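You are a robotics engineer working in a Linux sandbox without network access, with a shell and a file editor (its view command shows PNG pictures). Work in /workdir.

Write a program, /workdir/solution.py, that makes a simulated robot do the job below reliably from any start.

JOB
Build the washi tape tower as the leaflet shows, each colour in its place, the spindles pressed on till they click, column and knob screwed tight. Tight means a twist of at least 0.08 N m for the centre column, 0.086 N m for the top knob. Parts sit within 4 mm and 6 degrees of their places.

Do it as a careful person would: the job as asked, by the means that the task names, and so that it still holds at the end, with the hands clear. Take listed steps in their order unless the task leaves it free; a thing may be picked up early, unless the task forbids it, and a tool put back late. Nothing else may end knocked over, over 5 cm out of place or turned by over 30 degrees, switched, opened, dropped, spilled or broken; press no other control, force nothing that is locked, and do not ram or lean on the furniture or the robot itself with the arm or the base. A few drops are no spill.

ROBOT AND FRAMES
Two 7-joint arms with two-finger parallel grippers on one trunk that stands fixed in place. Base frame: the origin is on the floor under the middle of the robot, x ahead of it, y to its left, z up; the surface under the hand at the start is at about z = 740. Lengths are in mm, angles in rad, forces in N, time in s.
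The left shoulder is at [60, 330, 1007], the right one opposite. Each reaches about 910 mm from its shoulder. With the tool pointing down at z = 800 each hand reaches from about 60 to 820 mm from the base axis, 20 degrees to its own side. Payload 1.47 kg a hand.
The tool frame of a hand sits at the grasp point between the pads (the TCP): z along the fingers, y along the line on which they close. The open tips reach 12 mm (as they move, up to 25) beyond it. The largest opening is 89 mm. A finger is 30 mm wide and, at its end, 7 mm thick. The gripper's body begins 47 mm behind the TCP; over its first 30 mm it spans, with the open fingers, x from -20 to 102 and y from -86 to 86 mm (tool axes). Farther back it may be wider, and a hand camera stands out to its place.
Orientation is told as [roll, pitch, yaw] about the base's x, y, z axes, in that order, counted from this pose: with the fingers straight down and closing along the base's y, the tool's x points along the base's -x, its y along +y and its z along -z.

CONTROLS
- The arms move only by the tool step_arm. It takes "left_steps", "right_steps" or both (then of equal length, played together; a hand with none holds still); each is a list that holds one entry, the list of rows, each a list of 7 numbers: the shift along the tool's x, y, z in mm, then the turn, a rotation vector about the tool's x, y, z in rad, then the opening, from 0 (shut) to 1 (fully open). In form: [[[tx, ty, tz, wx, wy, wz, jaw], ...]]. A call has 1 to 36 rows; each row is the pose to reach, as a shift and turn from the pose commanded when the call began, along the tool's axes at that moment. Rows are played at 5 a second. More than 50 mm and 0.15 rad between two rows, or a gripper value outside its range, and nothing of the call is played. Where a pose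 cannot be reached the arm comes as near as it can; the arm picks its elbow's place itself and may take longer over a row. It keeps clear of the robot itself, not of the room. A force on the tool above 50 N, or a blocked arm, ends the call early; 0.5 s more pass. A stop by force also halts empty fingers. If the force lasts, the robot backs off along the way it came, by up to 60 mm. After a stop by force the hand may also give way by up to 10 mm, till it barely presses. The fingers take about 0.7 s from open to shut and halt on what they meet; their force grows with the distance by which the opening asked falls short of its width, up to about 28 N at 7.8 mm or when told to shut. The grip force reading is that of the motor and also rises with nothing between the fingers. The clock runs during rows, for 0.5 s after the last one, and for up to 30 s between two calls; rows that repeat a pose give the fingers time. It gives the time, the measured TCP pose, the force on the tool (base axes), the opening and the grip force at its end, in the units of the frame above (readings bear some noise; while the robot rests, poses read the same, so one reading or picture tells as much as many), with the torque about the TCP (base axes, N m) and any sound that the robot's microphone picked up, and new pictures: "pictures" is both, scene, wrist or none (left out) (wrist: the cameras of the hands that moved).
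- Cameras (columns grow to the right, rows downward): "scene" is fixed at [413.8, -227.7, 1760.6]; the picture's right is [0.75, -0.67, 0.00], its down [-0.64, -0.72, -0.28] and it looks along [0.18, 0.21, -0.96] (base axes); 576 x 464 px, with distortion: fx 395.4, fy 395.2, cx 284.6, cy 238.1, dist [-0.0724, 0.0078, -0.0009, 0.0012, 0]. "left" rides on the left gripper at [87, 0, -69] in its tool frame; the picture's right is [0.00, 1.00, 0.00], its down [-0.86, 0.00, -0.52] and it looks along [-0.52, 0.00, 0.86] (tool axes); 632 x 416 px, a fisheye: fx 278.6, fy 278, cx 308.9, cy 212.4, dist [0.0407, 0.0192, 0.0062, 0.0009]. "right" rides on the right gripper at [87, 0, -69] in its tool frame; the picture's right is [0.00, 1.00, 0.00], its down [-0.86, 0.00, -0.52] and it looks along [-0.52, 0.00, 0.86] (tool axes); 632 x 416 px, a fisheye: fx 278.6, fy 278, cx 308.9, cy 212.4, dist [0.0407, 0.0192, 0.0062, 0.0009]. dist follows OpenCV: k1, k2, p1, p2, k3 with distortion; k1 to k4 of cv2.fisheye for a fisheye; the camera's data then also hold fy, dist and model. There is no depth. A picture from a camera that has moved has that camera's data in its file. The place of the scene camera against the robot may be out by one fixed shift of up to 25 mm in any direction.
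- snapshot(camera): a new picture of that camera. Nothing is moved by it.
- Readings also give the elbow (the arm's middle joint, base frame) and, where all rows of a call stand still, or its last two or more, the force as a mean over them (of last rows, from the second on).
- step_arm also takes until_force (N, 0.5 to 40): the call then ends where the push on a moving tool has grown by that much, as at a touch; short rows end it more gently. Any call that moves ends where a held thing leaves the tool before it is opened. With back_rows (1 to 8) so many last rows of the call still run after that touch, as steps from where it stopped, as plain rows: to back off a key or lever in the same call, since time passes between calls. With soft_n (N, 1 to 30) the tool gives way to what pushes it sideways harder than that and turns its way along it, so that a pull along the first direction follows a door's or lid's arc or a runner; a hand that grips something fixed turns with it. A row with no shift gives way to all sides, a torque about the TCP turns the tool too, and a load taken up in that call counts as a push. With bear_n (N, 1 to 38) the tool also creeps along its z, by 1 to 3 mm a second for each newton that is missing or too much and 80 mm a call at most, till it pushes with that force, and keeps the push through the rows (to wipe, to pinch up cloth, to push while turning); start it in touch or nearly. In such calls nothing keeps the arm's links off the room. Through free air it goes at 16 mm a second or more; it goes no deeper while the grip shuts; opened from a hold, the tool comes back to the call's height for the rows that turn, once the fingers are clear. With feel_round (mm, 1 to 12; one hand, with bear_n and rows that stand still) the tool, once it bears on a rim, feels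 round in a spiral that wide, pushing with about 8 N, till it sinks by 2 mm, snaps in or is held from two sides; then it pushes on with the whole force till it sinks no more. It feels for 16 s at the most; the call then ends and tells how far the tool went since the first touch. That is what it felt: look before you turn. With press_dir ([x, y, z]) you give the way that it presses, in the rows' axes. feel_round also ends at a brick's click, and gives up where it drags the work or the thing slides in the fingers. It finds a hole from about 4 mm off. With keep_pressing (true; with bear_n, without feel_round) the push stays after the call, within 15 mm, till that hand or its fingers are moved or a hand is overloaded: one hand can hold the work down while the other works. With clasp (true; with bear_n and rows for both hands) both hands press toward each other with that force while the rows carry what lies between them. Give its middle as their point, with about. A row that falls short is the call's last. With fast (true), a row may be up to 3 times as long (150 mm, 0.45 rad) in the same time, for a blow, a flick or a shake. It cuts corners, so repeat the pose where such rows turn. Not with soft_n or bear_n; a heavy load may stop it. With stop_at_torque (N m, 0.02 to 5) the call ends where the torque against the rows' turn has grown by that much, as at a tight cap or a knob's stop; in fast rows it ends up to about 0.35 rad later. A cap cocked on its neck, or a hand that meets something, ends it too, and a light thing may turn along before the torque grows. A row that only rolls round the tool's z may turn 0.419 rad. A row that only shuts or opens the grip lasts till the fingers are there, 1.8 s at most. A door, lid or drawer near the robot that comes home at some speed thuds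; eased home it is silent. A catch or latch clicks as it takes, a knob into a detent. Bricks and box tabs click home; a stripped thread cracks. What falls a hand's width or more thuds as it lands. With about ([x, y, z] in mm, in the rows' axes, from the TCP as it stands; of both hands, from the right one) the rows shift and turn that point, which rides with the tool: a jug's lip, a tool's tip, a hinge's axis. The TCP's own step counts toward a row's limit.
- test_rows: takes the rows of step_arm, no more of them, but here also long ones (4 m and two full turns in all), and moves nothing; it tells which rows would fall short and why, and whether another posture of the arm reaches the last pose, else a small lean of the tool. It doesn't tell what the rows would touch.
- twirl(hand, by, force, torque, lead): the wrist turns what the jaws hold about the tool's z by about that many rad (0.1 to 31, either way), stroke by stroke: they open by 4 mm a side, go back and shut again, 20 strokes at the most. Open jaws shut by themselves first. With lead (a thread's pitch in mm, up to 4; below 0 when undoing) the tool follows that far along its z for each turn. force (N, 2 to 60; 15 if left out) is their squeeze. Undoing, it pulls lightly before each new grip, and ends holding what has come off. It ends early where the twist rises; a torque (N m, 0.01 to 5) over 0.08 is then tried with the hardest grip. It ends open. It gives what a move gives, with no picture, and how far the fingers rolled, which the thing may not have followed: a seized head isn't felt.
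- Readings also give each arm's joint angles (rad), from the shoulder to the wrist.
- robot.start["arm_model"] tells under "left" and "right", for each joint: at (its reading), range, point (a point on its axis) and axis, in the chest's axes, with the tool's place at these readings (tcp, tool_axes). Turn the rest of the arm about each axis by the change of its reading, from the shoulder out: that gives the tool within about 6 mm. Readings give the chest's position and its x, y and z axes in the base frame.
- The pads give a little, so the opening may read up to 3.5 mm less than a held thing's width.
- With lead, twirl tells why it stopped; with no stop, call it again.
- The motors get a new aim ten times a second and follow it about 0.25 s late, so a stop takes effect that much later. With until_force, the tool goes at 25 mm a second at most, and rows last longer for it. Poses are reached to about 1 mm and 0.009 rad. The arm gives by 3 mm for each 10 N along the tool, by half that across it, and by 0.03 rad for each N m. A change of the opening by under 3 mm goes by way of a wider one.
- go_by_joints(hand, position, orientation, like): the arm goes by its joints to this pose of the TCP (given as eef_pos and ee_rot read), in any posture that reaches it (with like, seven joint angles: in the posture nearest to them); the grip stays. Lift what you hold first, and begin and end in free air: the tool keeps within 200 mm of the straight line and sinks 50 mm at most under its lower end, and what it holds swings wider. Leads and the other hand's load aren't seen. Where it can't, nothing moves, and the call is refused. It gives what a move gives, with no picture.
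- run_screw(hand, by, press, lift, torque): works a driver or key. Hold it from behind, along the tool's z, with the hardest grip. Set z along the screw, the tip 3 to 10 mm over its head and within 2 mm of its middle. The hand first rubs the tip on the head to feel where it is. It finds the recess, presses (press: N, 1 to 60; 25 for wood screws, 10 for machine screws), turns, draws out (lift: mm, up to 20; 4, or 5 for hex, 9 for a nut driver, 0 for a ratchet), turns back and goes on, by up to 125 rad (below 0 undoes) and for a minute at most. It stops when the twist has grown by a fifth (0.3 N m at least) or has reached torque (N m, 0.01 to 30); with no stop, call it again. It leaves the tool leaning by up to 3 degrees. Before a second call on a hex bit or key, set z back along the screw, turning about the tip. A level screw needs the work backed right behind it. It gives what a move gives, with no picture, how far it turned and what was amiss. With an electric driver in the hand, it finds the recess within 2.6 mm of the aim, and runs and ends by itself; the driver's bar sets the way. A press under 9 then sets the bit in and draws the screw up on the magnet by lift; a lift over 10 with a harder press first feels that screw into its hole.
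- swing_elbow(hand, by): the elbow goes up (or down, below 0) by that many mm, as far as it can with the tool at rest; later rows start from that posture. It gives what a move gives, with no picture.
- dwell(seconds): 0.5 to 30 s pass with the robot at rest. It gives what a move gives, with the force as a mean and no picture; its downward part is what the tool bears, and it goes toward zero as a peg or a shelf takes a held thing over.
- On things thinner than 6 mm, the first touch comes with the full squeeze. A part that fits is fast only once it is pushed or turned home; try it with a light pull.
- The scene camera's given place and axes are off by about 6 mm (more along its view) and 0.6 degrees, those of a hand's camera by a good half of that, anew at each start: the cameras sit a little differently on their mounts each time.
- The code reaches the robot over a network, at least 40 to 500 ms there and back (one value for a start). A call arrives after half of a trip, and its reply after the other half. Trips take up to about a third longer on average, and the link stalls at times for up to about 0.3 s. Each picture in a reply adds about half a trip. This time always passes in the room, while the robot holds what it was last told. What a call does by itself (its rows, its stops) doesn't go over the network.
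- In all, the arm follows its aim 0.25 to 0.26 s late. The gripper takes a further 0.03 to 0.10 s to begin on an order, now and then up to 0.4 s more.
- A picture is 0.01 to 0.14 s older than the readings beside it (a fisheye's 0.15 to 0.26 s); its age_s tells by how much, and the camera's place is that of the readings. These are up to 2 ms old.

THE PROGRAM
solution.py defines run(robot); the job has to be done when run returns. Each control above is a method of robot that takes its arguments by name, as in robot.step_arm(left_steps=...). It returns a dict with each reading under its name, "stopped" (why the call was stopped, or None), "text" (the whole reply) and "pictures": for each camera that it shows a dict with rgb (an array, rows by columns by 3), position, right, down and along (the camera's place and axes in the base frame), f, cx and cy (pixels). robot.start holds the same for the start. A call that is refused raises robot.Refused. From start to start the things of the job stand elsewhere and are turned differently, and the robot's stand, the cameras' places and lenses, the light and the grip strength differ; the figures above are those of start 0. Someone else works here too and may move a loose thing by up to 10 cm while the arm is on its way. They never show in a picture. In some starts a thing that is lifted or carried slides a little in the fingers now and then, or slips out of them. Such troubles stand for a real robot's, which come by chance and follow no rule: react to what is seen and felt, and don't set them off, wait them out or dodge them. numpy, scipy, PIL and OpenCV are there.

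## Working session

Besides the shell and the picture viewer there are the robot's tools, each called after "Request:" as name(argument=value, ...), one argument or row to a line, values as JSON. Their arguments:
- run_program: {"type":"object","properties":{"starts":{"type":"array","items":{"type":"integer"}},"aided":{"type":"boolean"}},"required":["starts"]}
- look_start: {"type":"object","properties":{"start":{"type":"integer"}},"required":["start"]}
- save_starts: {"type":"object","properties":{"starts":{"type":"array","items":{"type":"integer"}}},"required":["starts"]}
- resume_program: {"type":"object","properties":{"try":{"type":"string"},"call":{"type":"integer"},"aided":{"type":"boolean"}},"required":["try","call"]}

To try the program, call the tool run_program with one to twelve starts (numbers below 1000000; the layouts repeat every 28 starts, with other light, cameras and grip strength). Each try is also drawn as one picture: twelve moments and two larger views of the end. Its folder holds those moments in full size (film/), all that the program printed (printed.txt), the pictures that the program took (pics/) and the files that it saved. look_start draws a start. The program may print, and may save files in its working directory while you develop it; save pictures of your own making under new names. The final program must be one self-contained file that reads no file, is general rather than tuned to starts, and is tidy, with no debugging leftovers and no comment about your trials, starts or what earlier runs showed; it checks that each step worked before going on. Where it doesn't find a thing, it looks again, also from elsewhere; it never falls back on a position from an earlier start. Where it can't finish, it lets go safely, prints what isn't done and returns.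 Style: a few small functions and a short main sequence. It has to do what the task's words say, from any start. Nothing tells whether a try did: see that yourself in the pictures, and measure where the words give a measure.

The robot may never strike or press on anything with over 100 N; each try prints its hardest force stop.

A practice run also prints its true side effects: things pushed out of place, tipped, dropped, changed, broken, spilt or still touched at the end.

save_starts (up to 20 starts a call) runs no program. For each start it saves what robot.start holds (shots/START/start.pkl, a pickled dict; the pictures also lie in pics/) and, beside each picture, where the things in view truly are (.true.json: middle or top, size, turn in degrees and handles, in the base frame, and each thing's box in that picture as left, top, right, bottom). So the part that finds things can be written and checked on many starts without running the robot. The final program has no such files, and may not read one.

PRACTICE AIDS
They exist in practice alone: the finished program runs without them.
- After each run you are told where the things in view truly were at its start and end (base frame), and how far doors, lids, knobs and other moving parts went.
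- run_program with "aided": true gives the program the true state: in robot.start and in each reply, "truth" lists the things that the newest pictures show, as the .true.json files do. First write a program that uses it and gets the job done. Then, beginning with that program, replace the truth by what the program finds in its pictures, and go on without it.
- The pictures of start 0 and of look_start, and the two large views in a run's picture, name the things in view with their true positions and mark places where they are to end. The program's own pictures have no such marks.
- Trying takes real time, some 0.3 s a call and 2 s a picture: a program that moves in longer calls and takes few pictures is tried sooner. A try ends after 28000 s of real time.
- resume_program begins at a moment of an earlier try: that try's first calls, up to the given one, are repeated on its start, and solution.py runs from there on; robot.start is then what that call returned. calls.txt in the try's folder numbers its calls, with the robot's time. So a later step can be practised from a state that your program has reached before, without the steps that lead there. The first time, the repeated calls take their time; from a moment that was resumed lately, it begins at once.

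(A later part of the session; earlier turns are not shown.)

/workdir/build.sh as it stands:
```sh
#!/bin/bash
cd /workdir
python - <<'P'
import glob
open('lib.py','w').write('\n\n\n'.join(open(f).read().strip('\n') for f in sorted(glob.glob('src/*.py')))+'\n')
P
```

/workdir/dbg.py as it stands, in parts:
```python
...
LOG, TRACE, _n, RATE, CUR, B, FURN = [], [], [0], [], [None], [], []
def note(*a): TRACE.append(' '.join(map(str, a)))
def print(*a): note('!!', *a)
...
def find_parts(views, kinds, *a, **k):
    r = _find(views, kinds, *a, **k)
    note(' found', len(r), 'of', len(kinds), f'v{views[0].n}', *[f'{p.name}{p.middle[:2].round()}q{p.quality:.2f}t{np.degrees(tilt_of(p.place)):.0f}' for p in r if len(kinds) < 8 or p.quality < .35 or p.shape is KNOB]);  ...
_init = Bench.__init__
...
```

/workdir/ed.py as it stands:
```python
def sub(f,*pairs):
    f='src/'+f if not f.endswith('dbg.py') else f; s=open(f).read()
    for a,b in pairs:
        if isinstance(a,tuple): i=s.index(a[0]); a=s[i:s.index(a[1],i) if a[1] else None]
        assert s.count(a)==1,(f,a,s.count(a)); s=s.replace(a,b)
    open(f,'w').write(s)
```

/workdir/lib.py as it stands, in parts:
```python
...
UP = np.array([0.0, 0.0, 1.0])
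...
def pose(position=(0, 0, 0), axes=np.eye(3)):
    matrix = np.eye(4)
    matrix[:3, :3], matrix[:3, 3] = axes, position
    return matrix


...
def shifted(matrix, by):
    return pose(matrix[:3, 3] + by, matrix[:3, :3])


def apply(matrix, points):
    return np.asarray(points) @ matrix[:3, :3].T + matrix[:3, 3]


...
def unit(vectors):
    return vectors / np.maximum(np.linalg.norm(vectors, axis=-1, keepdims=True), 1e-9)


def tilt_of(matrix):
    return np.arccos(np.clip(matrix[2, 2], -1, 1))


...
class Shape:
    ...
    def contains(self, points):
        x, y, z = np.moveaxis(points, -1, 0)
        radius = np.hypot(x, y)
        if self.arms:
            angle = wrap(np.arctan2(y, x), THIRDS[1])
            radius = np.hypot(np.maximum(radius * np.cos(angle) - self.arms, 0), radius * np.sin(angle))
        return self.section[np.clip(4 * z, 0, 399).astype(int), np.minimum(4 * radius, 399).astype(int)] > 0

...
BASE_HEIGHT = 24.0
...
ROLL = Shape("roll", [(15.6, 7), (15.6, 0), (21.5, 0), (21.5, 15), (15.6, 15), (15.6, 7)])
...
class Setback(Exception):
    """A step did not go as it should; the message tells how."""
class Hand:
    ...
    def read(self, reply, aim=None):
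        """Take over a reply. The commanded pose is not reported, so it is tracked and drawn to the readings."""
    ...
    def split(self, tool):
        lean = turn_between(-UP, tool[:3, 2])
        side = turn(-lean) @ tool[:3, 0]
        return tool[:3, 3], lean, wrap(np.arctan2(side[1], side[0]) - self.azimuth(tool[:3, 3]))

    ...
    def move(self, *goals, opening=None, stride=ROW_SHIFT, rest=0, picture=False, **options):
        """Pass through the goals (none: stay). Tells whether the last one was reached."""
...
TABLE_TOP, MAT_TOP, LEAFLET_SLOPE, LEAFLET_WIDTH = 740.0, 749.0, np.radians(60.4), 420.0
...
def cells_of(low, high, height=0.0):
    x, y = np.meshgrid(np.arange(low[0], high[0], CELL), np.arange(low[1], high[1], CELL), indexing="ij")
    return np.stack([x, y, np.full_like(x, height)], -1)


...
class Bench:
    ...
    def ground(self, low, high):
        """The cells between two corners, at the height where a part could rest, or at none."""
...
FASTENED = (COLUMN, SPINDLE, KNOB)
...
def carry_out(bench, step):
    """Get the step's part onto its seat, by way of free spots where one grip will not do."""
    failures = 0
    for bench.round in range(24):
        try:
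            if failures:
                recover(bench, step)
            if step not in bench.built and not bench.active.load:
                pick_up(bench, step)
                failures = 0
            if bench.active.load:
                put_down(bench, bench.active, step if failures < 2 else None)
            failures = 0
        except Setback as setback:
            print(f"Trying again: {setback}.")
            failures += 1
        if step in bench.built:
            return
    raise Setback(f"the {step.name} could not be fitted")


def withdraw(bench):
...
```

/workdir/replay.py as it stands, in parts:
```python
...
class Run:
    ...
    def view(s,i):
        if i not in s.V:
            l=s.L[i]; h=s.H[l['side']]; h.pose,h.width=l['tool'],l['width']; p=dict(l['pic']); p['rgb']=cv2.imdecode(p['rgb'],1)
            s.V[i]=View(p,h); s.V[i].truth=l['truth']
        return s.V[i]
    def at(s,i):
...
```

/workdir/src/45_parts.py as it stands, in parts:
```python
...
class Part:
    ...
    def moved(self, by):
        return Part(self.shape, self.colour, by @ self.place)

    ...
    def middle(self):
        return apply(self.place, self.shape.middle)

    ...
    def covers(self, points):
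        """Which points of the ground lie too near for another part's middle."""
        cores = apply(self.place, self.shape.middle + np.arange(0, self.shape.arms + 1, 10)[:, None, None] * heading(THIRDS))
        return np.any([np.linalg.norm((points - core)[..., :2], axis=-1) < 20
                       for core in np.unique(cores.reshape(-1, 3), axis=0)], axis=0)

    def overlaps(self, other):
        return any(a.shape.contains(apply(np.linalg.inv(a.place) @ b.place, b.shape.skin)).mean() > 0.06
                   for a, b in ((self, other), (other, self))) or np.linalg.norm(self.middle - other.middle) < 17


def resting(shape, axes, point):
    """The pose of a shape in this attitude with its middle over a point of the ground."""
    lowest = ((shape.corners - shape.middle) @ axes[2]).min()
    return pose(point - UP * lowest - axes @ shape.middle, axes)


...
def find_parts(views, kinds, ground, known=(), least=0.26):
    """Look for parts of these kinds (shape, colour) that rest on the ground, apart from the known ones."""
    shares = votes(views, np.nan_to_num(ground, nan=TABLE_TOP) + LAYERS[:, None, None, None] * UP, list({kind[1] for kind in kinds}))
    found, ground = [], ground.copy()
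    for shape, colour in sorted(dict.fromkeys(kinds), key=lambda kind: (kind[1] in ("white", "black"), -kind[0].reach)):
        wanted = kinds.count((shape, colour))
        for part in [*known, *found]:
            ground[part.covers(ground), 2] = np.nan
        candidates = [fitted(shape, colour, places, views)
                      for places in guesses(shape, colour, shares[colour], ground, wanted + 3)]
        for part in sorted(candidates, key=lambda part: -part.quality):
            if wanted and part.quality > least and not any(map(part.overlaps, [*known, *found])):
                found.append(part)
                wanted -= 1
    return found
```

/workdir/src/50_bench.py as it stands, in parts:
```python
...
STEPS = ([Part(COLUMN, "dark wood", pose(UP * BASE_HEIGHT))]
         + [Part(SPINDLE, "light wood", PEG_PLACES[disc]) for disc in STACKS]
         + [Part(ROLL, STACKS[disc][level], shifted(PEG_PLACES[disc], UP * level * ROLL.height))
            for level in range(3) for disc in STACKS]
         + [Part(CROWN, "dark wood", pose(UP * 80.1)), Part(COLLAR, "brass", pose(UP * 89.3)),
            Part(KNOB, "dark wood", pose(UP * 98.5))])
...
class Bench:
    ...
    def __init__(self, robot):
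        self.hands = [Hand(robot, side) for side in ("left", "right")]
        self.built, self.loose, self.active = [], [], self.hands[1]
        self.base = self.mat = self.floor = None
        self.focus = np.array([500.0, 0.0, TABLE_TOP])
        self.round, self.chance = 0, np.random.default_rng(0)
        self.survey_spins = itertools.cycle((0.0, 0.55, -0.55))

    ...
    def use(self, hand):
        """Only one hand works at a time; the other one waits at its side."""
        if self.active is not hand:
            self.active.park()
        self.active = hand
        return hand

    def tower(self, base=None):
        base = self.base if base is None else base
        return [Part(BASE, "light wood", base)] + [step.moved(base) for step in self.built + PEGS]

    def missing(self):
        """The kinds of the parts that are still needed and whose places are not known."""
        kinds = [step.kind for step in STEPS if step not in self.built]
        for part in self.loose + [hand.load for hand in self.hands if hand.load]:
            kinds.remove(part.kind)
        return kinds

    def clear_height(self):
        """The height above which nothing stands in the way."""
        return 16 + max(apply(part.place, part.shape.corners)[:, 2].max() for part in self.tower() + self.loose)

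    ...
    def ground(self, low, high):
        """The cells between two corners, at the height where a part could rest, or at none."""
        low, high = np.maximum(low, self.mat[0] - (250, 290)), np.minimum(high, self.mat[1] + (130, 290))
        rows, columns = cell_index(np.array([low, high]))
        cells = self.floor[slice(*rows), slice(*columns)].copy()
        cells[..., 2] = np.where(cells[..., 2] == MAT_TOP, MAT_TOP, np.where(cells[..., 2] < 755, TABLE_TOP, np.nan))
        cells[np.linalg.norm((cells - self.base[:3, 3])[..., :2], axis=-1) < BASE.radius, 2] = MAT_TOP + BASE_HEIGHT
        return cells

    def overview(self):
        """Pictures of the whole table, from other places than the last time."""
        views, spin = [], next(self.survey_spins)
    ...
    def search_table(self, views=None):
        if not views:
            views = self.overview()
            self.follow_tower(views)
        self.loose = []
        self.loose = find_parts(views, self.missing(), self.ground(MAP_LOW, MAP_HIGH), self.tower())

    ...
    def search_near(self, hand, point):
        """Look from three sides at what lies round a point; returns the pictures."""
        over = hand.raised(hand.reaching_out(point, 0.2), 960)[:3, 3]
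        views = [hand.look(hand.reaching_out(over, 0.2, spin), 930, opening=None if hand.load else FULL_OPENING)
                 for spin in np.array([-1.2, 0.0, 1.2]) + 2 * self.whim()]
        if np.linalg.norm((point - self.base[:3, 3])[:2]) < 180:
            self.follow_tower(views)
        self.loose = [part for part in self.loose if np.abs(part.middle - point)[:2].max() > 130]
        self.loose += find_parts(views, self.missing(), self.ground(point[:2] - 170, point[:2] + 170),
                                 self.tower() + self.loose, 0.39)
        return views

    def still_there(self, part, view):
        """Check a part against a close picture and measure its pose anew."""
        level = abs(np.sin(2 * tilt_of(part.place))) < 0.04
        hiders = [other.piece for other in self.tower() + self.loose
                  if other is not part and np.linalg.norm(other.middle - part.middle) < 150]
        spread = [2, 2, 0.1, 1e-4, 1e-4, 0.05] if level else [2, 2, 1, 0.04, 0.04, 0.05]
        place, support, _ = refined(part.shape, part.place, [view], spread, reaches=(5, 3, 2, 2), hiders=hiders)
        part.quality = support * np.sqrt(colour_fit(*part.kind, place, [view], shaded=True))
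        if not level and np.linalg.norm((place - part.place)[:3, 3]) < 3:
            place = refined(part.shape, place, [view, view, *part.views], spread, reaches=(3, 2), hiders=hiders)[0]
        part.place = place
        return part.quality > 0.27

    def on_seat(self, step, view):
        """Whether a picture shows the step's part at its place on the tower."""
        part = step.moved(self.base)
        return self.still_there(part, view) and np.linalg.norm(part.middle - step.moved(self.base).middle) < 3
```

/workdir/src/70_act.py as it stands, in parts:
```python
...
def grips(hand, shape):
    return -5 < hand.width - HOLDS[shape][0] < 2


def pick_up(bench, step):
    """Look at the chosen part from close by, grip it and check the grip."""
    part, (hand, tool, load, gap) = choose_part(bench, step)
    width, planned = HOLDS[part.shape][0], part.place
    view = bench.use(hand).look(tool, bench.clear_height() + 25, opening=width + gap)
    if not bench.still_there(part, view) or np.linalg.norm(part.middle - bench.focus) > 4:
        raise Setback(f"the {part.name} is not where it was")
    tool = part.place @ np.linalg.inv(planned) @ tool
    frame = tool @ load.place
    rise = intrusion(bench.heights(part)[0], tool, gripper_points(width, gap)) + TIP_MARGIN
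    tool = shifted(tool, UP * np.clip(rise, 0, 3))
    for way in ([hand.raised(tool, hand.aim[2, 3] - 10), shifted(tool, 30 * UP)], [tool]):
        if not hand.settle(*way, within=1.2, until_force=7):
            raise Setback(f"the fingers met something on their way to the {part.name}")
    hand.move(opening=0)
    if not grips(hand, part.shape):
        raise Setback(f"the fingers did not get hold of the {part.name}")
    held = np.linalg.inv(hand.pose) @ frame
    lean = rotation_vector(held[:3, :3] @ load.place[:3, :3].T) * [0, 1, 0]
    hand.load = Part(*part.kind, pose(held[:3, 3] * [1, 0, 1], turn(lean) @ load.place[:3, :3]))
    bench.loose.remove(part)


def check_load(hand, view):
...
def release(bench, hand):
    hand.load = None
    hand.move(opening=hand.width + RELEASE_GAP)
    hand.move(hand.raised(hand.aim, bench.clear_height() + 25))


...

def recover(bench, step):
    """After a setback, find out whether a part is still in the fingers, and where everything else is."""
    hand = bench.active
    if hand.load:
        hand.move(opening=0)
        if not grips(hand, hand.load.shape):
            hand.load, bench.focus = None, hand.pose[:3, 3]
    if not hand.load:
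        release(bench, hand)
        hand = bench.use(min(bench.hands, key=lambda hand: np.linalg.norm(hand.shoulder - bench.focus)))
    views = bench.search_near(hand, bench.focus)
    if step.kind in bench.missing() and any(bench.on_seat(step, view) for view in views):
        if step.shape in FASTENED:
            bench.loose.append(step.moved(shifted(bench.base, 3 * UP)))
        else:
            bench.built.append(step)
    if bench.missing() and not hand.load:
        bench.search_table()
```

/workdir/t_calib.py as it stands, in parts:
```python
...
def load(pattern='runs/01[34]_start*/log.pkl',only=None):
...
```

```bash
cd /workdir && grep -n -B8 -A3 '!! Trying' runs/022_start23/trace.txt | cut -c1-200 | head -90
```

```text
401-      #302 t736 r go_by_joints  [350.2, -368.4, 992.0] w 51.6 F [0.1, 0.8, 0.1] j [-0.1 -0.6  0.   2.5  0.   1.2  1.1]
402-      #303 t738 r 9  [526.6, -382.3, 894.5] w 44.4 F [-0.5, 0.4, -1.0] j [-0.1  0.1  0.   2.2 -0.   0.9  1.1]
403- pick #303 v53 crown r [ 540. -409.  745.] q0.48 d0.2 err[-0.3 -0.2  0.7] tilt0/0 lean0
404-      #304 t743 r 3 uf [530.2, -381.7, 796.9] w 44.4 F [-0.1, -0.7, -0.4] j [-0.1  0.3  0.   2.2  0.   0.6  1.1]
405-      #305 t745 r 1 uf [529.6, -381.7, 767.7] w 44.4 F [0.3, 0.3, -1.2] j [-0.1  0.3  0.   2.2 -0.   0.6  1.1]
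406-      #306 t746 r 1  [529.7, -381.5, 767.8] w 26.2 F [0.4, 0.0, 0.3] j [-0.1  0.3  0.   2.2 -0.   0.6  1.1]
407-      #307 t747 r 3  [530.4, -381.3, 897.0] w 26.2 F [0.0, 0.4, -1.1] j [-0.1  0.1  0.   2.1 -0.   0.9  1.1]
408-      #308 t750 r 14  [601.0, -38.9, 901.3] w 0.0 F [-0.3, -0.7, -0.2] j [ 0.3  0.6  0.3  1.5 -0.2  1.1  0.6] stopped in row 12 (right hand): the held thing left the tool; the commanded pose is no
409:!! Trying again: the right hand did not get across.
410-      #309 t751 r 1  [601.2, -39.4, 901.6] w 0.0 F [-0.2, 0.0, 0.2] j [ 0.3  0.6  0.3  1.5 -0.2  1.1  0.6]
411-      #310 t752 r 1  [601.2, -39.4, 901.6] w 8.0 F [0.7, -0.4, -0.3] j [ 0.3  0.6  0.3  1.5 -0.2  1.1  0.6]
412-      #311 t753 r 1  [601.2, -39.4, 901.6] w 8.0 F [0.1, 0.9, 0.5] j [ 0.3  0.6  0.3  1.5 -0.2  1.1  0.6]
--
475-  seat #358 v62 collar r [633. -38. 843.] q0.55 d1.3 err[0.6 0.3 0.8] tilt0/0 lean0
476-STEP knob #358 cpu62
477-      #359 t839 r 11  [786.8, -111.5, 895.8] w 47.7 F [0.4, 0.4, 0.1] j [ 0.4  0.7 -0.1  1.5 -0.2  0.4  0.4]
478- pick #359 v63 knob r [ 793. -111.  755.] q0.39 d0.8  lean35
479-      #360 t843 r 3 uf [785.0, -110.9, 819.5] w 47.7 F [0.0, 1.2, 0.7] j [ 0.5  0.9 -0.2  1.5 -0.2  0.1  0.5]
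480-      #361 t844 r 1 uf [785.8, -111.2, 820.5] w 47.7 F [-0.3, 0.3, 0.0] j [ 0.5  0.9 -0.2  1.5 -0.2  0.1  0.5]
481-      #362 t846 r 1 uf [787.2, -111.5, 790.3] w 47.7 F [-0.1, 0.3, -0.7] j [ 0.5  0.9 -0.2  1.5 -0.2  0.1  0.5]
482-      #363 t847 r 1  [787.8, -110.7, 796.4] w 0.0 F [-1.7, -0.7, 6.4] j [ 0.5  0.9 -0.2  1.5 -0.2  0.1  0.5]
483:!! Trying again: the fingers did not get hold of the knob.
484-      #364 t849 r 1  [787.4, -110.3, 797.1] w 7.9 F [0.1, 1.1, 0.9] j [ 0.5  0.9 -0.2  1.5 -0.2  0.1  0.5]
485-      #365 t850 r 3  [787.6, -110.8, 891.3] w 7.9 F [-0.3, -0.7, 0.1] j [ 0.5  0.7 -0.2  1.5 -0.2  0.3  0.4]
486-      #366 t851 r 1  [787.8, -109.9, 925.9] w 7.9 F [-0.8, -0.3, -0.2] j [ 0.4  0.7 -0.2  1.5 -0.2  0.3  0.4]
--
497- pick #374 v67 knob r [ 797. -105.  752.] q0.37 d0.2  lean20
498-      #375 t874 r 3 uf [792.7, -103.8, 803.0] w 47.0 F [0.8, -0.7, 0.4] j [ 0.3  1.  -0.1  1.  -0.1  0.8  0.3]
499-      #376 t875 r 1 uf [794.7, -105.3, 802.6] w 47.0 F [0.2, 1.1, -0.4] j [ 0.3  1.1 -0.1  1.  -0.1  0.8  0.3]
500-      #377 t877 r 1 uf [795.1, -106.0, 772.7] w 47.0 F [-0.4, -0.5, -0.5] j [ 0.3  1.1 -0.1  1.  -0.1  0.7  0.3]
501-      #378 t878 r 1  [795.2, -106.0, 772.8] w 29.0 F [-0.5, 0.3, 0.7] j [ 0.3  1.1 -0.1  1.  -0.1  0.7  0.3]
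502-      #379 t880 r 4  [793.7, -105.5, 907.0] w 29.0 F [-0.7, 0.3, -1.0] j [ 0.3  0.9 -0.1  0.9 -0.1  1.   0.3]
503-      #380 t883 r 13  [407.4, 3.5, 908.1] w 29.0 F [0.4, -0.5, -0.7] j [0.6 0.2 0.2 1.9 0.  1.2 0.3]
504-  load #380 v68 knob w29.0 su0.22/0.39/0.58 d[ 0.6 -0.  -1. ] r-15.8 
505:!! Trying again: the knob has swung in the fingers.
506-      #381 t884 r 1  [407.4, 3.5, 908.1] w 29.0 F [0.0, 0.1, 0.2] j [0.6 0.2 0.2 1.9 0.  1.2 0.3]
507-      #382 t885 r 1  [407.7, 3.9, 929.0] w 29.0 F [-0.2, 0.6, 0.3] j [0.6 0.2 0.2 1.9 0.  1.3 0.3]
508-      #383 t886 r 2  [408.4, 3.3, 929.7] w 29.0 F [-0.4, 0.8, -0.4] j [ 0.6  0.1  0.2  2.1 -0.   1.   0.4]
--
517-  load #390 v72 knob w29.0 su0.62/0.63/0.67 d[ 0.1 -0.  -0. ] r0.0 
518-      #391 t906 r 4 uf [399.4, 3.1, 776.8] w 29.0 F [-0.2, -1.0, 0.6] j [ 0.8  0.3 -0.   2.2  0.1  0.5 -1.3]
519-      #392 t908 r 13 uf [398.7, 3.7, 772.7] w 29.0 F [0.1, 0.2, 0.2] j [ 0.8  0.3 -0.   2.2  0.1  0.5 -1.3] stopped in row 7 (right hand): the force on the tool changed by as much as was asked; th
520-   low #392 knob [ 232.1  -39.4 -107.1] F2.5 stop
521-      #393 t909 r 1  [398.7, 3.6, 772.6] w 37.9 F [0.0, 0.1, 0.2] j [ 0.8  0.3 -0.   2.2  0.1  0.5 -1.3]
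522-      #394 t910 r 3  [399.4, 2.6, 895.2] w 37.9 F [0.2, -0.1, -0.8] j [ 0.8  0.1 -0.   2.2  0.1  0.9 -1.3]
523-      #395 t914 r 9  [400.1, 0.2, 898.0] w 47.1 F [-0.6, 0.0, 0.6] j [ 0.8  0.1 -0.   2.1  0.   0.9 -0.7]
524- pick #395 v73 knob r [400.   2. 753.] q0.25 d1.8  lean1
525:!! Trying again: the knob is not where it was.
526-      #396 t915 r 1  [400.1, 0.2, 898.0] w 56.1 F [0.0, -0.1, 0.3] j [ 0.8  0.1 -0.   2.1  0.   0.9 -0.7]
527-      #397 t916 r 1  [400.1, 0.2, 898.0] w 56.1 F [-0.2, 0.9, 0.6] j [ 0.8  0.1 -0.   2.1  0.   0.9 -0.7]
528-      #398 t917 r 1  [400.5, -0.6, 929.8] w 56.1 F [-0.6, 0.7, -0.6] j [ 0.8  0.1 -0.   2.1  0.   1.  -0.7]
--
548-      #414 t955 r 9  [690.1, -356.4, 980.6] w 88.9 F [0.7, 0.5, 0.3] j [-0.1  0.2  0.   1.9 -0.   0.5 -0.5]
549-      #415 t958 r 10  [662.4, -116.7, 979.2] w 88.9 F [-1.0, 1.2, -1.2] j [ 0.2  0.3  0.2  1.9 -0.1  0.5 -0.5]
550-      #416 t960 r 9  [478.1, -118.8, 1003.2] w 88.9 F [0.0, 0.0, 0.4] j [ 0.2 -0.2  0.2  2.2  0.1  0.9 -0.6]
551-  tower su0.64 d[-0.1  0.1] r0.2 err[-0.1  0.2 -0.1] tilt0/0
552- found 1 of 1 v77 knob[402.   2.]q0.37t146
553-      #417 t970 r go_by_joints  [477.9, -118.8, 1002.5] w 88.9 F [0.7, 0.4, 0.1] j [ 0.4 -0.2  0.1  2.2  0.   0.9  0.5]
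554-      #418 t972 r 9  [392.5, 1.8, 896.3] w 47.6 F [0.0, -0.3, -0.6] j [ 0.5 -0.   0.3  2.3 -0.2  0.7  0.6]
555- pick #418 v85 knob r [401.   3. 759.] q0.21 d1.2  lean11
556:!! Trying again: the knob is not where it was.
557-      #419 t974 r 1  [392.5, 1.8, 896.4] w 57.1 F [0.1, 0.1, 0.0] j [ 0.5 -0.   0.3  2.3 -0.2  0.7  0.6]
558-      #420 t974 r 1  [392.5, 1.8, 896.4] w 57.1 F [0.1, 0.0, 1.0] j [ 0.5 -0.   0.3  2.3 -0.2  0.7  0.6]
559-      #421 t975 r 1  [393.3, 1.2, 930.0] w 57.1 F [-0.4, -0.3, -0.2] j [ 0.5 -0.1  0.3  2.3 -0.1  0.8  0.6]
```

```bash
cd /workdir && grep -v '^      #' runs/022_start23/trace.txt | cut -c1-170 | awk '/STEP crown/{f=1} f' | head -70; echo; grep -h 'left the tool' runs/0*/trace.txt | cut -c1-120; grep -c . /dev/null; python rep.py 022 | cut -c1-170
```

```text
STEP crown #298 cpu57
 pick #303 v53 crown r [ 540. -409.  745.] q0.48 d0.2 err[-0.3 -0.2  0.7] tilt0/0 lean0
!! Trying again: the right hand did not get across.
  tower su0.74 d[0.2 0. ] r-0.1 err[-0.1  0.4 -0.1] tilt0/0
 found 1 of 1 v54 crown[ 598. -183.]q0.62t0
 pick #320 v57 crown r [ 598. -182.  754.] q0.47 d0.6 err[ 0.3 -0.1  0.6] tilt0/0 lean0
  load #326 v58 crown w26.0 su0.83/0.92/0.92 d[ 0.  -0.1 -0.1] r-0.1 err[-0.2 -0.  -0.1] tilt0/0
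  tower su0.55 d[-0.1  0. ] r-0.1 err[-0.2  0.5 -0.1] tilt0/0
   low #332 crown [-0.1 -0.3 20.9] F3 
   low #337 crown [-0.3  0.7  4.7] F3 
   low #338 crown [-0.3  0.5 -0.6] F4 
  seat #341 v59 crown r [632. -39. 834.] q0.53 d0.9 err[0.3 0.5 0.7] tilt0/0 lean0
STEP collar #341 cpu60
 pick #342 v60 collar r [414. -91. 745.] q0.66 d0.0 err[-0.3 -0.   0.6] tilt0/0 lean0
  load #348 v61 collar w23.6 su0.89/0.90/0.91 d[-0.  -0.1 -0. ] r-0.0 err[ 0.6 -0.1  0.7] tilt0/0
  tower su0.70 d[ 0.1 -0.2] r-0.1 err[-0.1  0.3 -0.1] tilt0/0
   low #354 collar [-0.2 -0.3 10.4] F3 
   low #355 collar [-0.8 -1.  -0.5] F4 
  seat #358 v62 collar r [633. -38. 843.] q0.55 d1.3 err[0.6 0.3 0.8] tilt0/0 lean0
STEP knob #358 cpu62
 pick #359 v63 knob r [ 793. -111.  755.] q0.39 d0.8  lean35
!! Trying again: the fingers did not get hold of the knob.
  tower su0.68 d[ 0.1 -0.1] r0.1 err[ 0.   0.1 -0.1] tilt0/0
 found 1 of 1 v64 knob[ 797. -105.]q0.45t31
 pick #374 v67 knob r [ 797. -105.  752.] q0.37 d0.2  lean20
  load #380 v68 knob w29.0 su0.22/0.39/0.58 d[ 0.6 -0.  -1. ] r-15.8 
!! Trying again: the knob has swung in the fingers.
 found 0 of 0 v69
  load #390 v72 knob w29.0 su0.62/0.63/0.67 d[ 0.1 -0.  -0. ] r0.0 
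   low #392 knob [ 232.1  -39.4 -107.1] F2.5 stop
 pick #395 v73 knob r [400.   2. 753.] q0.25 d1.8  lean1
!! Trying again: the knob is not where it was.
 found 0 of 1 v74
  seat #404 v74 knob r [632. -39. 860.] q0.00 d0.0  lean11
  seat #404 v75 knob r [630. -39. 860.] q0.07 d2.0  lean11
  seat #404 v76 knob r [632. -38. 860.] q0.01 d0.6  lean11
  tower su0.64 d[-0.1  0.1] r0.2 err[-0.1  0.2 -0.1] tilt0/0
 found 1 of 1 v77 knob[402.   2.]q0.37t146
 pick #418 v85 knob r [401.   3. 759.] q0.21 d1.2  lean11
!! Trying again: the knob is not where it was.
 found 0 of 1 v86
  seat #428 v86 knob l [631. -40. 860.] q0.06 d1.0  lean11
  seat #428 v87 knob l [632. -39. 860.] q0.00 d0.0  lean11
  seat #428 v88 knob l [633. -39. 860.] q0.00 d0.9  lean11
  tower su0.64 d[-0.1 -0.3] r-0.0 err[-0.2 -0.1 -0.1] tilt0/0
 found 1 of 1 v89 knob[399.   1.]q0.51t90
 pick #444 v97 knob r [399.   2. 755.] q0.47 d0.7  lean1
  load #451 v98 knob w28.9 su0.68/0.67/0.75 d[ 0.1 -0.1 -0. ] r0.1 
   low #453 knob [262.5 -30.  -92.2] F2.5 stop
 pick #457 v99 knob r [360.  -1. 754.] q0.60 d0.9  lean47
  load #465 v100 knob w29.9 su0.92/0.93/0.94 d[ 0.5 -0.  -0. ] r0.0 
   low #468 knob [ 251.1  -38.1 -106.6] F2.5 stop
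 pick #471 v101 knob r [380.  -2. 753.] q0.42 d1.9  lean0
  load #479 v102 knob w29.0 su0.83/0.87/0.87 d[ 0.1 -0.1 -0. ] r0.0 
  tower su0.65 d[-0.3  0.3] r-0.1 err[-0.5  0.2 -0.1] tilt0/0
   low #485 knob [0.2 0.  4.9] F3 stop
   low #486 knob [0.2 0.1 4.9] F3 stop
!! The tower is built.

      #98 t329 l 4 uf [543.8, 129.7, 878.2] w 0.1 F [0.0, -0.1, -0.8] j [ 0.2  0.8 -0.   1.1  0.4  1.8  0.5] left joints
      #308 t750 r 14  [601.0, -38.9, 901.3] w 0.0 F [-0.3, -0.7, -0.2] j [ 0.3  0.6  0.3  1.5 -0.2  1.1  0.6] stopped in
0
== 022_start12 #327 t953 pick 0.53@v51 seat 0.44@v32 tower 0.53@d[ lows 36 picks 19 twirl [19, 0, 19, 16, 3]
     415 #300 !! Trying again: the fingers did not get hold of the knob.
== 022_start13 #337 t943 pick 0.54@v16 seat 0.39@v33 tower 0.55@d[0.3 lows 40 picks 16 twirl [19, 0, 18, 16, 4]
== 022_start14 #363 t977 pick 0.53@v44 seat 0.35@v46 tower 0.54@d[-0.3 lows 37 picks 18 twirl [19, 0, 19, 16, 4]
     145 #110 !! Trying again: the purple roll has shifted in the fingers.
     406 #297 !! Trying again: the fingers did not get hold of the collar.
== 022_start15 #356 t979 pick 0.25@v22 seat 0.38@v46 tower 0.51@d[0.2 lows 34 picks 18 twirl [19, 0, 19, 16, 4]
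     129 #99 !! Trying again: the purple roll is not where it was.
     380 #283 !! Trying again: the fingers did not get hold of the crown.
== 022_start16 #356 t1006 pick 0.51@v49 seat 0.45@v42 tower 0.56@d[-0.1 lows 36 picks 17 twirl [18, 0, 20, 16, 2]
     405 #301 !! Trying again: the fingers did not get hold of the collar.
== 022_start17 #359 t1011 pick 0.37@v22 seat 0.43@v56 tower 0.49@d[0.3 lows 35 picks 19 twirl [19, 0, 19, 16, 2]
     128 #97 !! Trying again: the purple roll is not in the fingers as it should be.
     142 #107 !! Trying again: the purple roll is not in the fingers as it should be.
     163 #122 !! Trying again: the purple roll is not where it was.
== 022_start18 #345 t973 pick 0.54@v54 seat 0.24@v32 tower 0.50@d[0.1 lows 38 picks 17 twirl [19, 1, 18, 16, 4]
     223 #167 !! Trying again: the red roll is not to be seen on its seat.
     236 #178 found 2 of 3 v33 orange roll[755. -17.]q0.66t0 collar[595.  30.]q0.67t0
== 022_start19 #334 t931 pick 0.53@v14 seat 0.40@v44 tower 0.54@d[-0.2 lows 36 picks 18 twirl [18, 0, 19, 16, 4]
== 022_start20 #357 t998 pick 0.55@v14 seat 0.40@v35 tower 0.54@d[ lows 37 picks 18 twirl [19, 0, 18, 16, 4]
     439 #326 !! Trying again: the fingers did not get hold of the knob.
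== 022_start22 #380 t1052 pick 0.46@v51 seat 0.34@v32 tower 0.37@d[-0.7 lows 42 picks 18 twirl [19, 0, 19, 16, 3]
     409 #304 !! Trying again: the crown does not go on.
     472 #348 !! Trying again: the fingers did not get hold of the knob.
== 022_start23 #494 t1283 pick 0.21@v85 seat 0.44@v34 tower 0.55@d[-0.1 lows 40 picks 25 twirl [18, 21, 16, 1]
     409 #308 !! Trying again: the right hand did not get across.
     483 #363 !! Trying again: the fingers did not get hold of the knob.
     505 #380 !! Trying again: the knob has swung in the fingers.
     525 #395 !! Trying again: the knob is not where it was.
     535 #404 found 0 of 1 v74
     556 #418 !! Trying again: the knob is not where it was.
     567 #428 found 0 of 1 v86
== 022_start24 #316 t1009 pick 0.50@v54 seat 0.45@v47 tower 0.53@d[-0.1 lows 34 picks 17 twirl [18, 1, 18, 16, 4]
     6 #5 SHORT [14.6 14.6 -2.8] [0.002 0.054 0.103] slack240
     7 #5 !! Looking again: the left hand did not get across.
     9 #6 SHORT [  6.7 -13.9   2.4] [ 0.001 -0.05  -0.105] slack292
     10 #6 !! Looking again: the left hand did not get across.
```

```bash
cd /workdir
python - <<'E'
from ed import sub
sub('45_parts.py',
 (('    def overlaps(self, other):','def resting'),'''    def overlaps(self, other):
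        """Whether the two cannot both be there: they cut into each other, or two flat ones share a middle."""
        flat = max(self.shape.height, other.shape.height) < 30
        return flat and np.linalg.norm(self.middle - other.middle) < 8 + 9 * (abs(self.middle - other.middle)[2] < 8) or any(
            a.shape.contains(apply(np.linalg.inv(a.place) @ b.place, b.shape.skin)).mean() > 0.06
            for a, b in ((self, other), (other, self)))


'''),
 ('''        for part in [*known, *found]:
            ground[part.covers(ground), 2] = np.nan
''','''        for part in found:
            ground[part.covers(ground), 2] = np.nan
'''))
E
grep -n "overlaps\|covers" src/*.py t_*.py | grep -v "^src/45"; cat t_find3.py
```

```text
from replay import *
import sys
for d in sorted(glob.glob(f'runs/{sys.argv[1]}_start*')):
    if len(sys.argv)>2 and d.split('start')[1] not in sys.argv[2:]: continue
    r=Run(d[5:]); b=r.at(14); V=[r.view(k) for k in range(8)]; old=b.loose; t=time.time()
    b.built=[]; b.active.load=None; b.search_table(V)
    odd=[]
    for p in b.loose:
        o=min([q for q in old if q.kind==p.kind] or old,key=lambda q:np.linalg.norm(q.middle-p.middle))
        e=np.linalg.norm(o.middle-p.middle); dt=np.degrees(tilt_of(p.place)-tilt_of(o.place))
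        if e>2 or abs(dt)>4 or p.quality<.36: odd.append(f'{p.name} q{p.quality:.2f} d{e:.1f} t{np.degrees(tilt_of(p.place)):.0f}/{np.degrees(tilt_of(o.place)):.0f}')
    print(d[5:],len(b.loose),'%.0fs'%(time.time()-t),'minq %.2f'%min(p.quality for p in b.loose),odd,flush=True)
```

```bash
cd /workdir && python - <<'E'
from ed import sub
sub('45_parts.py',
 (('    def overlaps(self, other):','def resting'),'''    def overlaps(self, other):
        return any(a.shape.contains(apply(np.linalg.inv(a.place) @ b.place, b.shape.skin)).mean() > 0.06
                   for a, b in ((self, other), (other, self))) or np.linalg.norm(self.middle - other.middle) < 17

    def top(self):
        return apply(self.place, self.shape.corners)[:, 2].max()


'''))
sub('50_bench.py',
 ('''        self.base = self.mat = self.floor = None
''','''        self.base = self.mat = self.floor = self.lifted = None
'''),
 ('''        self.active = hand
        return hand
''','''        self.active = hand
        return hand

    def use_nearest(self, point):
        return self.use(min(self.hands, key=lambda hand: np.linalg.norm(hand.shoulder - point)))
'''),
 ('''16 + max(apply(part.place, part.shape.corners)[:, 2].max() for part in self.tower() + self.loose)''',
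  '''16 + max(part.top() for part in self.tower() + self.loose)'''),
 ('''= MAT_TOP + BASE_HEIGHT
        return cells
''','''= MAT_TOP + BASE_HEIGHT
        for part in self.tower() + self.loose:
            cells[part.covers(cells), 2] = np.nan
        return cells
'''),
 (('''        self.loose = [part for part in self.loose if np.abs''','''    def still_there'''),
 '''        near = [part for part in self.loose if np.abs(part.middle - point)[:2].max() < 130]
        self.loose = [part for part in self.loose if part not in near]
        self.loose += find_parts(views, self.missing(), self.ground(point[:2] - 170, point[:2] + 170),
                                 self.tower() + self.loose, 0.39)
        for part in near:  # a neighbour that these pictures leave open stays on the map
            if part.kind in self.missing() and not part.covers(point) and not any(map(part.overlaps, self.loose)):
                self.loose.append(part)
        return views

    def search_tower(self, kind, views):
        """Look for a part that has fallen onto the tower, on each of its levels."""
        middle, alike = self.base[:2, 3], [part for part in self.tower() if part.kind == kind]
        found = [part for level in {round(part.top()) for part in self.tower()}
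                 for part in find_parts(views, [kind], cells_of(middle - 110, middle + 110, level), alike, 0.33)]
        self.loose += sorted(found, key=lambda part: part.quality)[-1:]

'''))
sub('70_act.py',
 ('''    bench.loose.remove(part)
''','''    bench.loose.remove(part)
    bench.lifted = part.kind
'''),
 (('def recover(bench, step):',None),'''def take_as_seated(bench, step, views, enough):
    """If enough (all or any) of the pictures show the part last lifted on its seat, go on from there."""
    if step.kind != bench.lifted or not enough(bench.on_seat(step, view) for view in views):
        return False
    if step.shape in FASTENED:
        bench.loose.append(step.moved(shifted(bench.base, 3 * UP)))
    else:
        bench.built.append(step)
    return True


def track_down(bench, step):
    """Look for the step's part all over the table, and then on the tower."""
    bench.search_table()
    if step.kind in bench.missing():
        views = bench.search_near(bench.use_nearest(bench.base[:3, 3]), bench.base[:3, 3])
        if step.kind in bench.missing() and not take_as_seated(bench, step, views, any):
            bench.search_tower(step.kind, views)


def recover(bench, step):
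    """After a setback, find out whether a part is still in the fingers, and where everything else is."""
    hand = bench.active
    if hand.load:
        hand.move(opening=0)
        if not grips(hand, hand.load.shape):
            hand.load, bench.focus = None, hand.pose[:3, 3]
    if not hand.load:
        release(bench, hand)
        hand = bench.use_nearest(bench.focus)
    views = bench.search_near(hand, bench.focus)
    if not hand.load and step.kind in bench.missing() and not take_as_seated(bench, step, views, all):
        track_down(bench, step)
    if not hand.load and bench.missing() and step.kind not in bench.missing():
        bench.search_table()
'''))
E
./build.sh; cat > t_tower.py <<'E'
from replay import *
import sys
# on-tower search on recorded triples: run, first view, step index
for a in sys.argv[1:]:
    name,i,k=a.split(':'); i=int(i); r=Run(name); b=r.at(i); b.base=r.L[i+3]['base']; b.active.load=None; V=[r.view(j) for j in (i,i+1,i+2)]
    step=STEPS[int(k)]; b.built=STEPS[:r.L[i]['built']]; b.loose=[]; t=time.time()
    middle, alike = b.base[:2, 3], [part for part in b.tower() if part.kind == step.kind]
    print(a,step.name,[ (t_['centre'],t_['tilt']) for t_ in V[0].truth if step.shape.name in t_['name'] and np.linalg.norm(np.array(t_['centre'][:2])-middle)<90 and step.shape is not ROLL])
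    for level in sorted({round(p.top()) for p in b.tower()}):
        print('  ',level,[f'{p.middle.round(1)} q{p.quality:.2f} t{np.degrees(tilt_of(p.place)):.0f}' for p in find_parts(V,[step.kind],cells_of(middle-110,middle+110,level),alike,0.1)])
    print('  %.0fs'%(time.time()-t))
E
python t_tower.py 023_start25:105:14 023_start24:44:7 023_start26:42:7 023_start25:105:15 023_start25:36:6 023_start25:54:9
```

```text
023_start25:105:14 collar [([649.0, -10.0, 842.0], 180)]
   773 ['[642.9  17.6 781.9] q0.22 t88']
   785 ['[665.3 -10.8 796. ] q0.21 t86']
   788 ['[660.6 -15.1 799.3] q0.20 t93']
   803 ['[642.2   6.4 812.3] q0.18 t28']
   818 ['[644.  -10.4 828.3] q0.21 t24']
   838 ['[648.6  -9.7 842.6] q0.61 t0']
   840 ['[648.6  -9.8 842.8] q0.62 t1']
   855 ['[650.5  -8.9 856.7] q0.25 t12']
  6s
023_start24:44:7 pink roll []
   773 ['[679.6  63.6 780.5] q0.38 t0']
   785 ['[679.5  63.8 795. ] q0.23 t2']
   788 ['[679.6  63.4 795.5] q0.22 t0']
   840 []
   856 []
  1s
023_start26:42:7 pink roll []
   773 ['[627.8  14.1 780.5] q0.39 t0']
   785 ['[627.9  14.5 794.5] q0.25 t2']
   788 ['[628.1  14.1 795.5] q0.23 t0']
   840 []
   856 []
  1s
023_start25:105:15 knob []
   773 ['[654.4   7.2 782.7] q0.22 t3']
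   785 ['[656.8   6.5 799.7] q0.24 t29']
   788 ['[579.1 -43.7 804. ] q0.24 t59']
   803 ['[579.7 -37.8 814.2] q0.27 t30']
   818 ['[582.6 -38.5 826.9] q0.31 t6']
   838 ['[654.4 -72.2 845.7] q0.21 t85']
   840 ['[650.  -61.2 853.3] q0.20 t7']
   855 ['[646.7 -49.5 868. ] q0.17 t0']
  32s
023_start25:36:6 red roll []
   773 ['[655.    5.2 787.1] q0.19 t19']
   785 ['[658.6   5.1 792.5] q0.21 t0']
   788 ['[658.5   5.2 795.5] q0.19 t0']
   840 []
   856 []
  2s
023_start25:54:9 orange roll []
   773 ['[656.3   5.1 780.5] q0.33 t0']
   785 ['[656.4   5.4 792.5] q0.26 t0']
   788 ['[656.6   5.1 795.5] q0.26 t0']
   803 ['[660.3   8.  810.5] q0.16 t0']
   840 []
   856 []
  5s
```

```bash
cd /workdir && python - <<'E'
from ed import sub
sub('70_act.py',
 ('''    if step.kind != bench.lifted or not enough(bench.on_seat(step, view) for view in views):
        return False
''','''    lost = step.kind == bench.lifted and step.kind in bench.missing()
    if not lost or not enough(bench.on_seat(step, view) for view in views):
        return False
'''),
 (('''    if not hand.load and step.kind in bench.missing() and not take''',None),
  '''    if not hand.load and bench.missing() and not take_as_seated(bench, step, views, all):
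        track_down(bench, step)
'''))
sub('80_main.py',
 ('''        if step in bench.built:
            return
    raise''','''        if step in bench.built:
            return
        if failures == 7:
            break
    raise'''))
E
cat > inj2.py <<'E'

# ---- development only: parts dropped near the tower
_RNG, _DROPS = [], {}
_carry_part = carry
def carry(bench, hand, goal):
    if not _RNG:
        _RNG.append(np.random.default_rng(int(abs(hand.robot.start['left_eef_pos'][0]) * 10) + SALT))
        for k in [_RNG[0].integers(0, 4), *_RNG[0].choice(np.arange(4, 13), 1), *_RNG[0].choice([13, 14, 15], 2, replace=False)]:
            _DROPS[int(k)] = _RNG[0].choice([0, 15, 30, 45, 60, 80])
    k = STEPS.index(CUR[0])
    if k in _DROPS and goal[2, 3] > 772 and np.linalg.norm((goal - bench.base)[:2, 3]) < 60:
        d = _DROPS.pop(k); back = unit((hand.pose @ hand.load.place - goal)[:3, 3] * [1, 1, 0])
        _carry_part(bench, hand, shifted(goal, d * back))
        note('!! INJECT drop', CUR[0].name, d, (np.linalg.inv(bench.base) @ hand.pose @ hand.load.place)[:3, 3].round())
        hand.move(opening=hand.width + 8); hand.move(opening=0); raise Setback('injected drop')
    return _carry_part(bench, hand, goal)
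SALT = 0
E
python - <<'E'
s=open('/workdir/dbg.py').read()
s=s.replace("""    note(' found', len(r)""","""    if r or len(a) < 3 or a[2] != 0.33: note(' found', len(r)""")
open('/workdir/dbg.py','w').write(s)
E
./build.sh && cat lib.py dbg.py inj2.py > solution.py && python -c "import solution"
```

```text
(no output)
```

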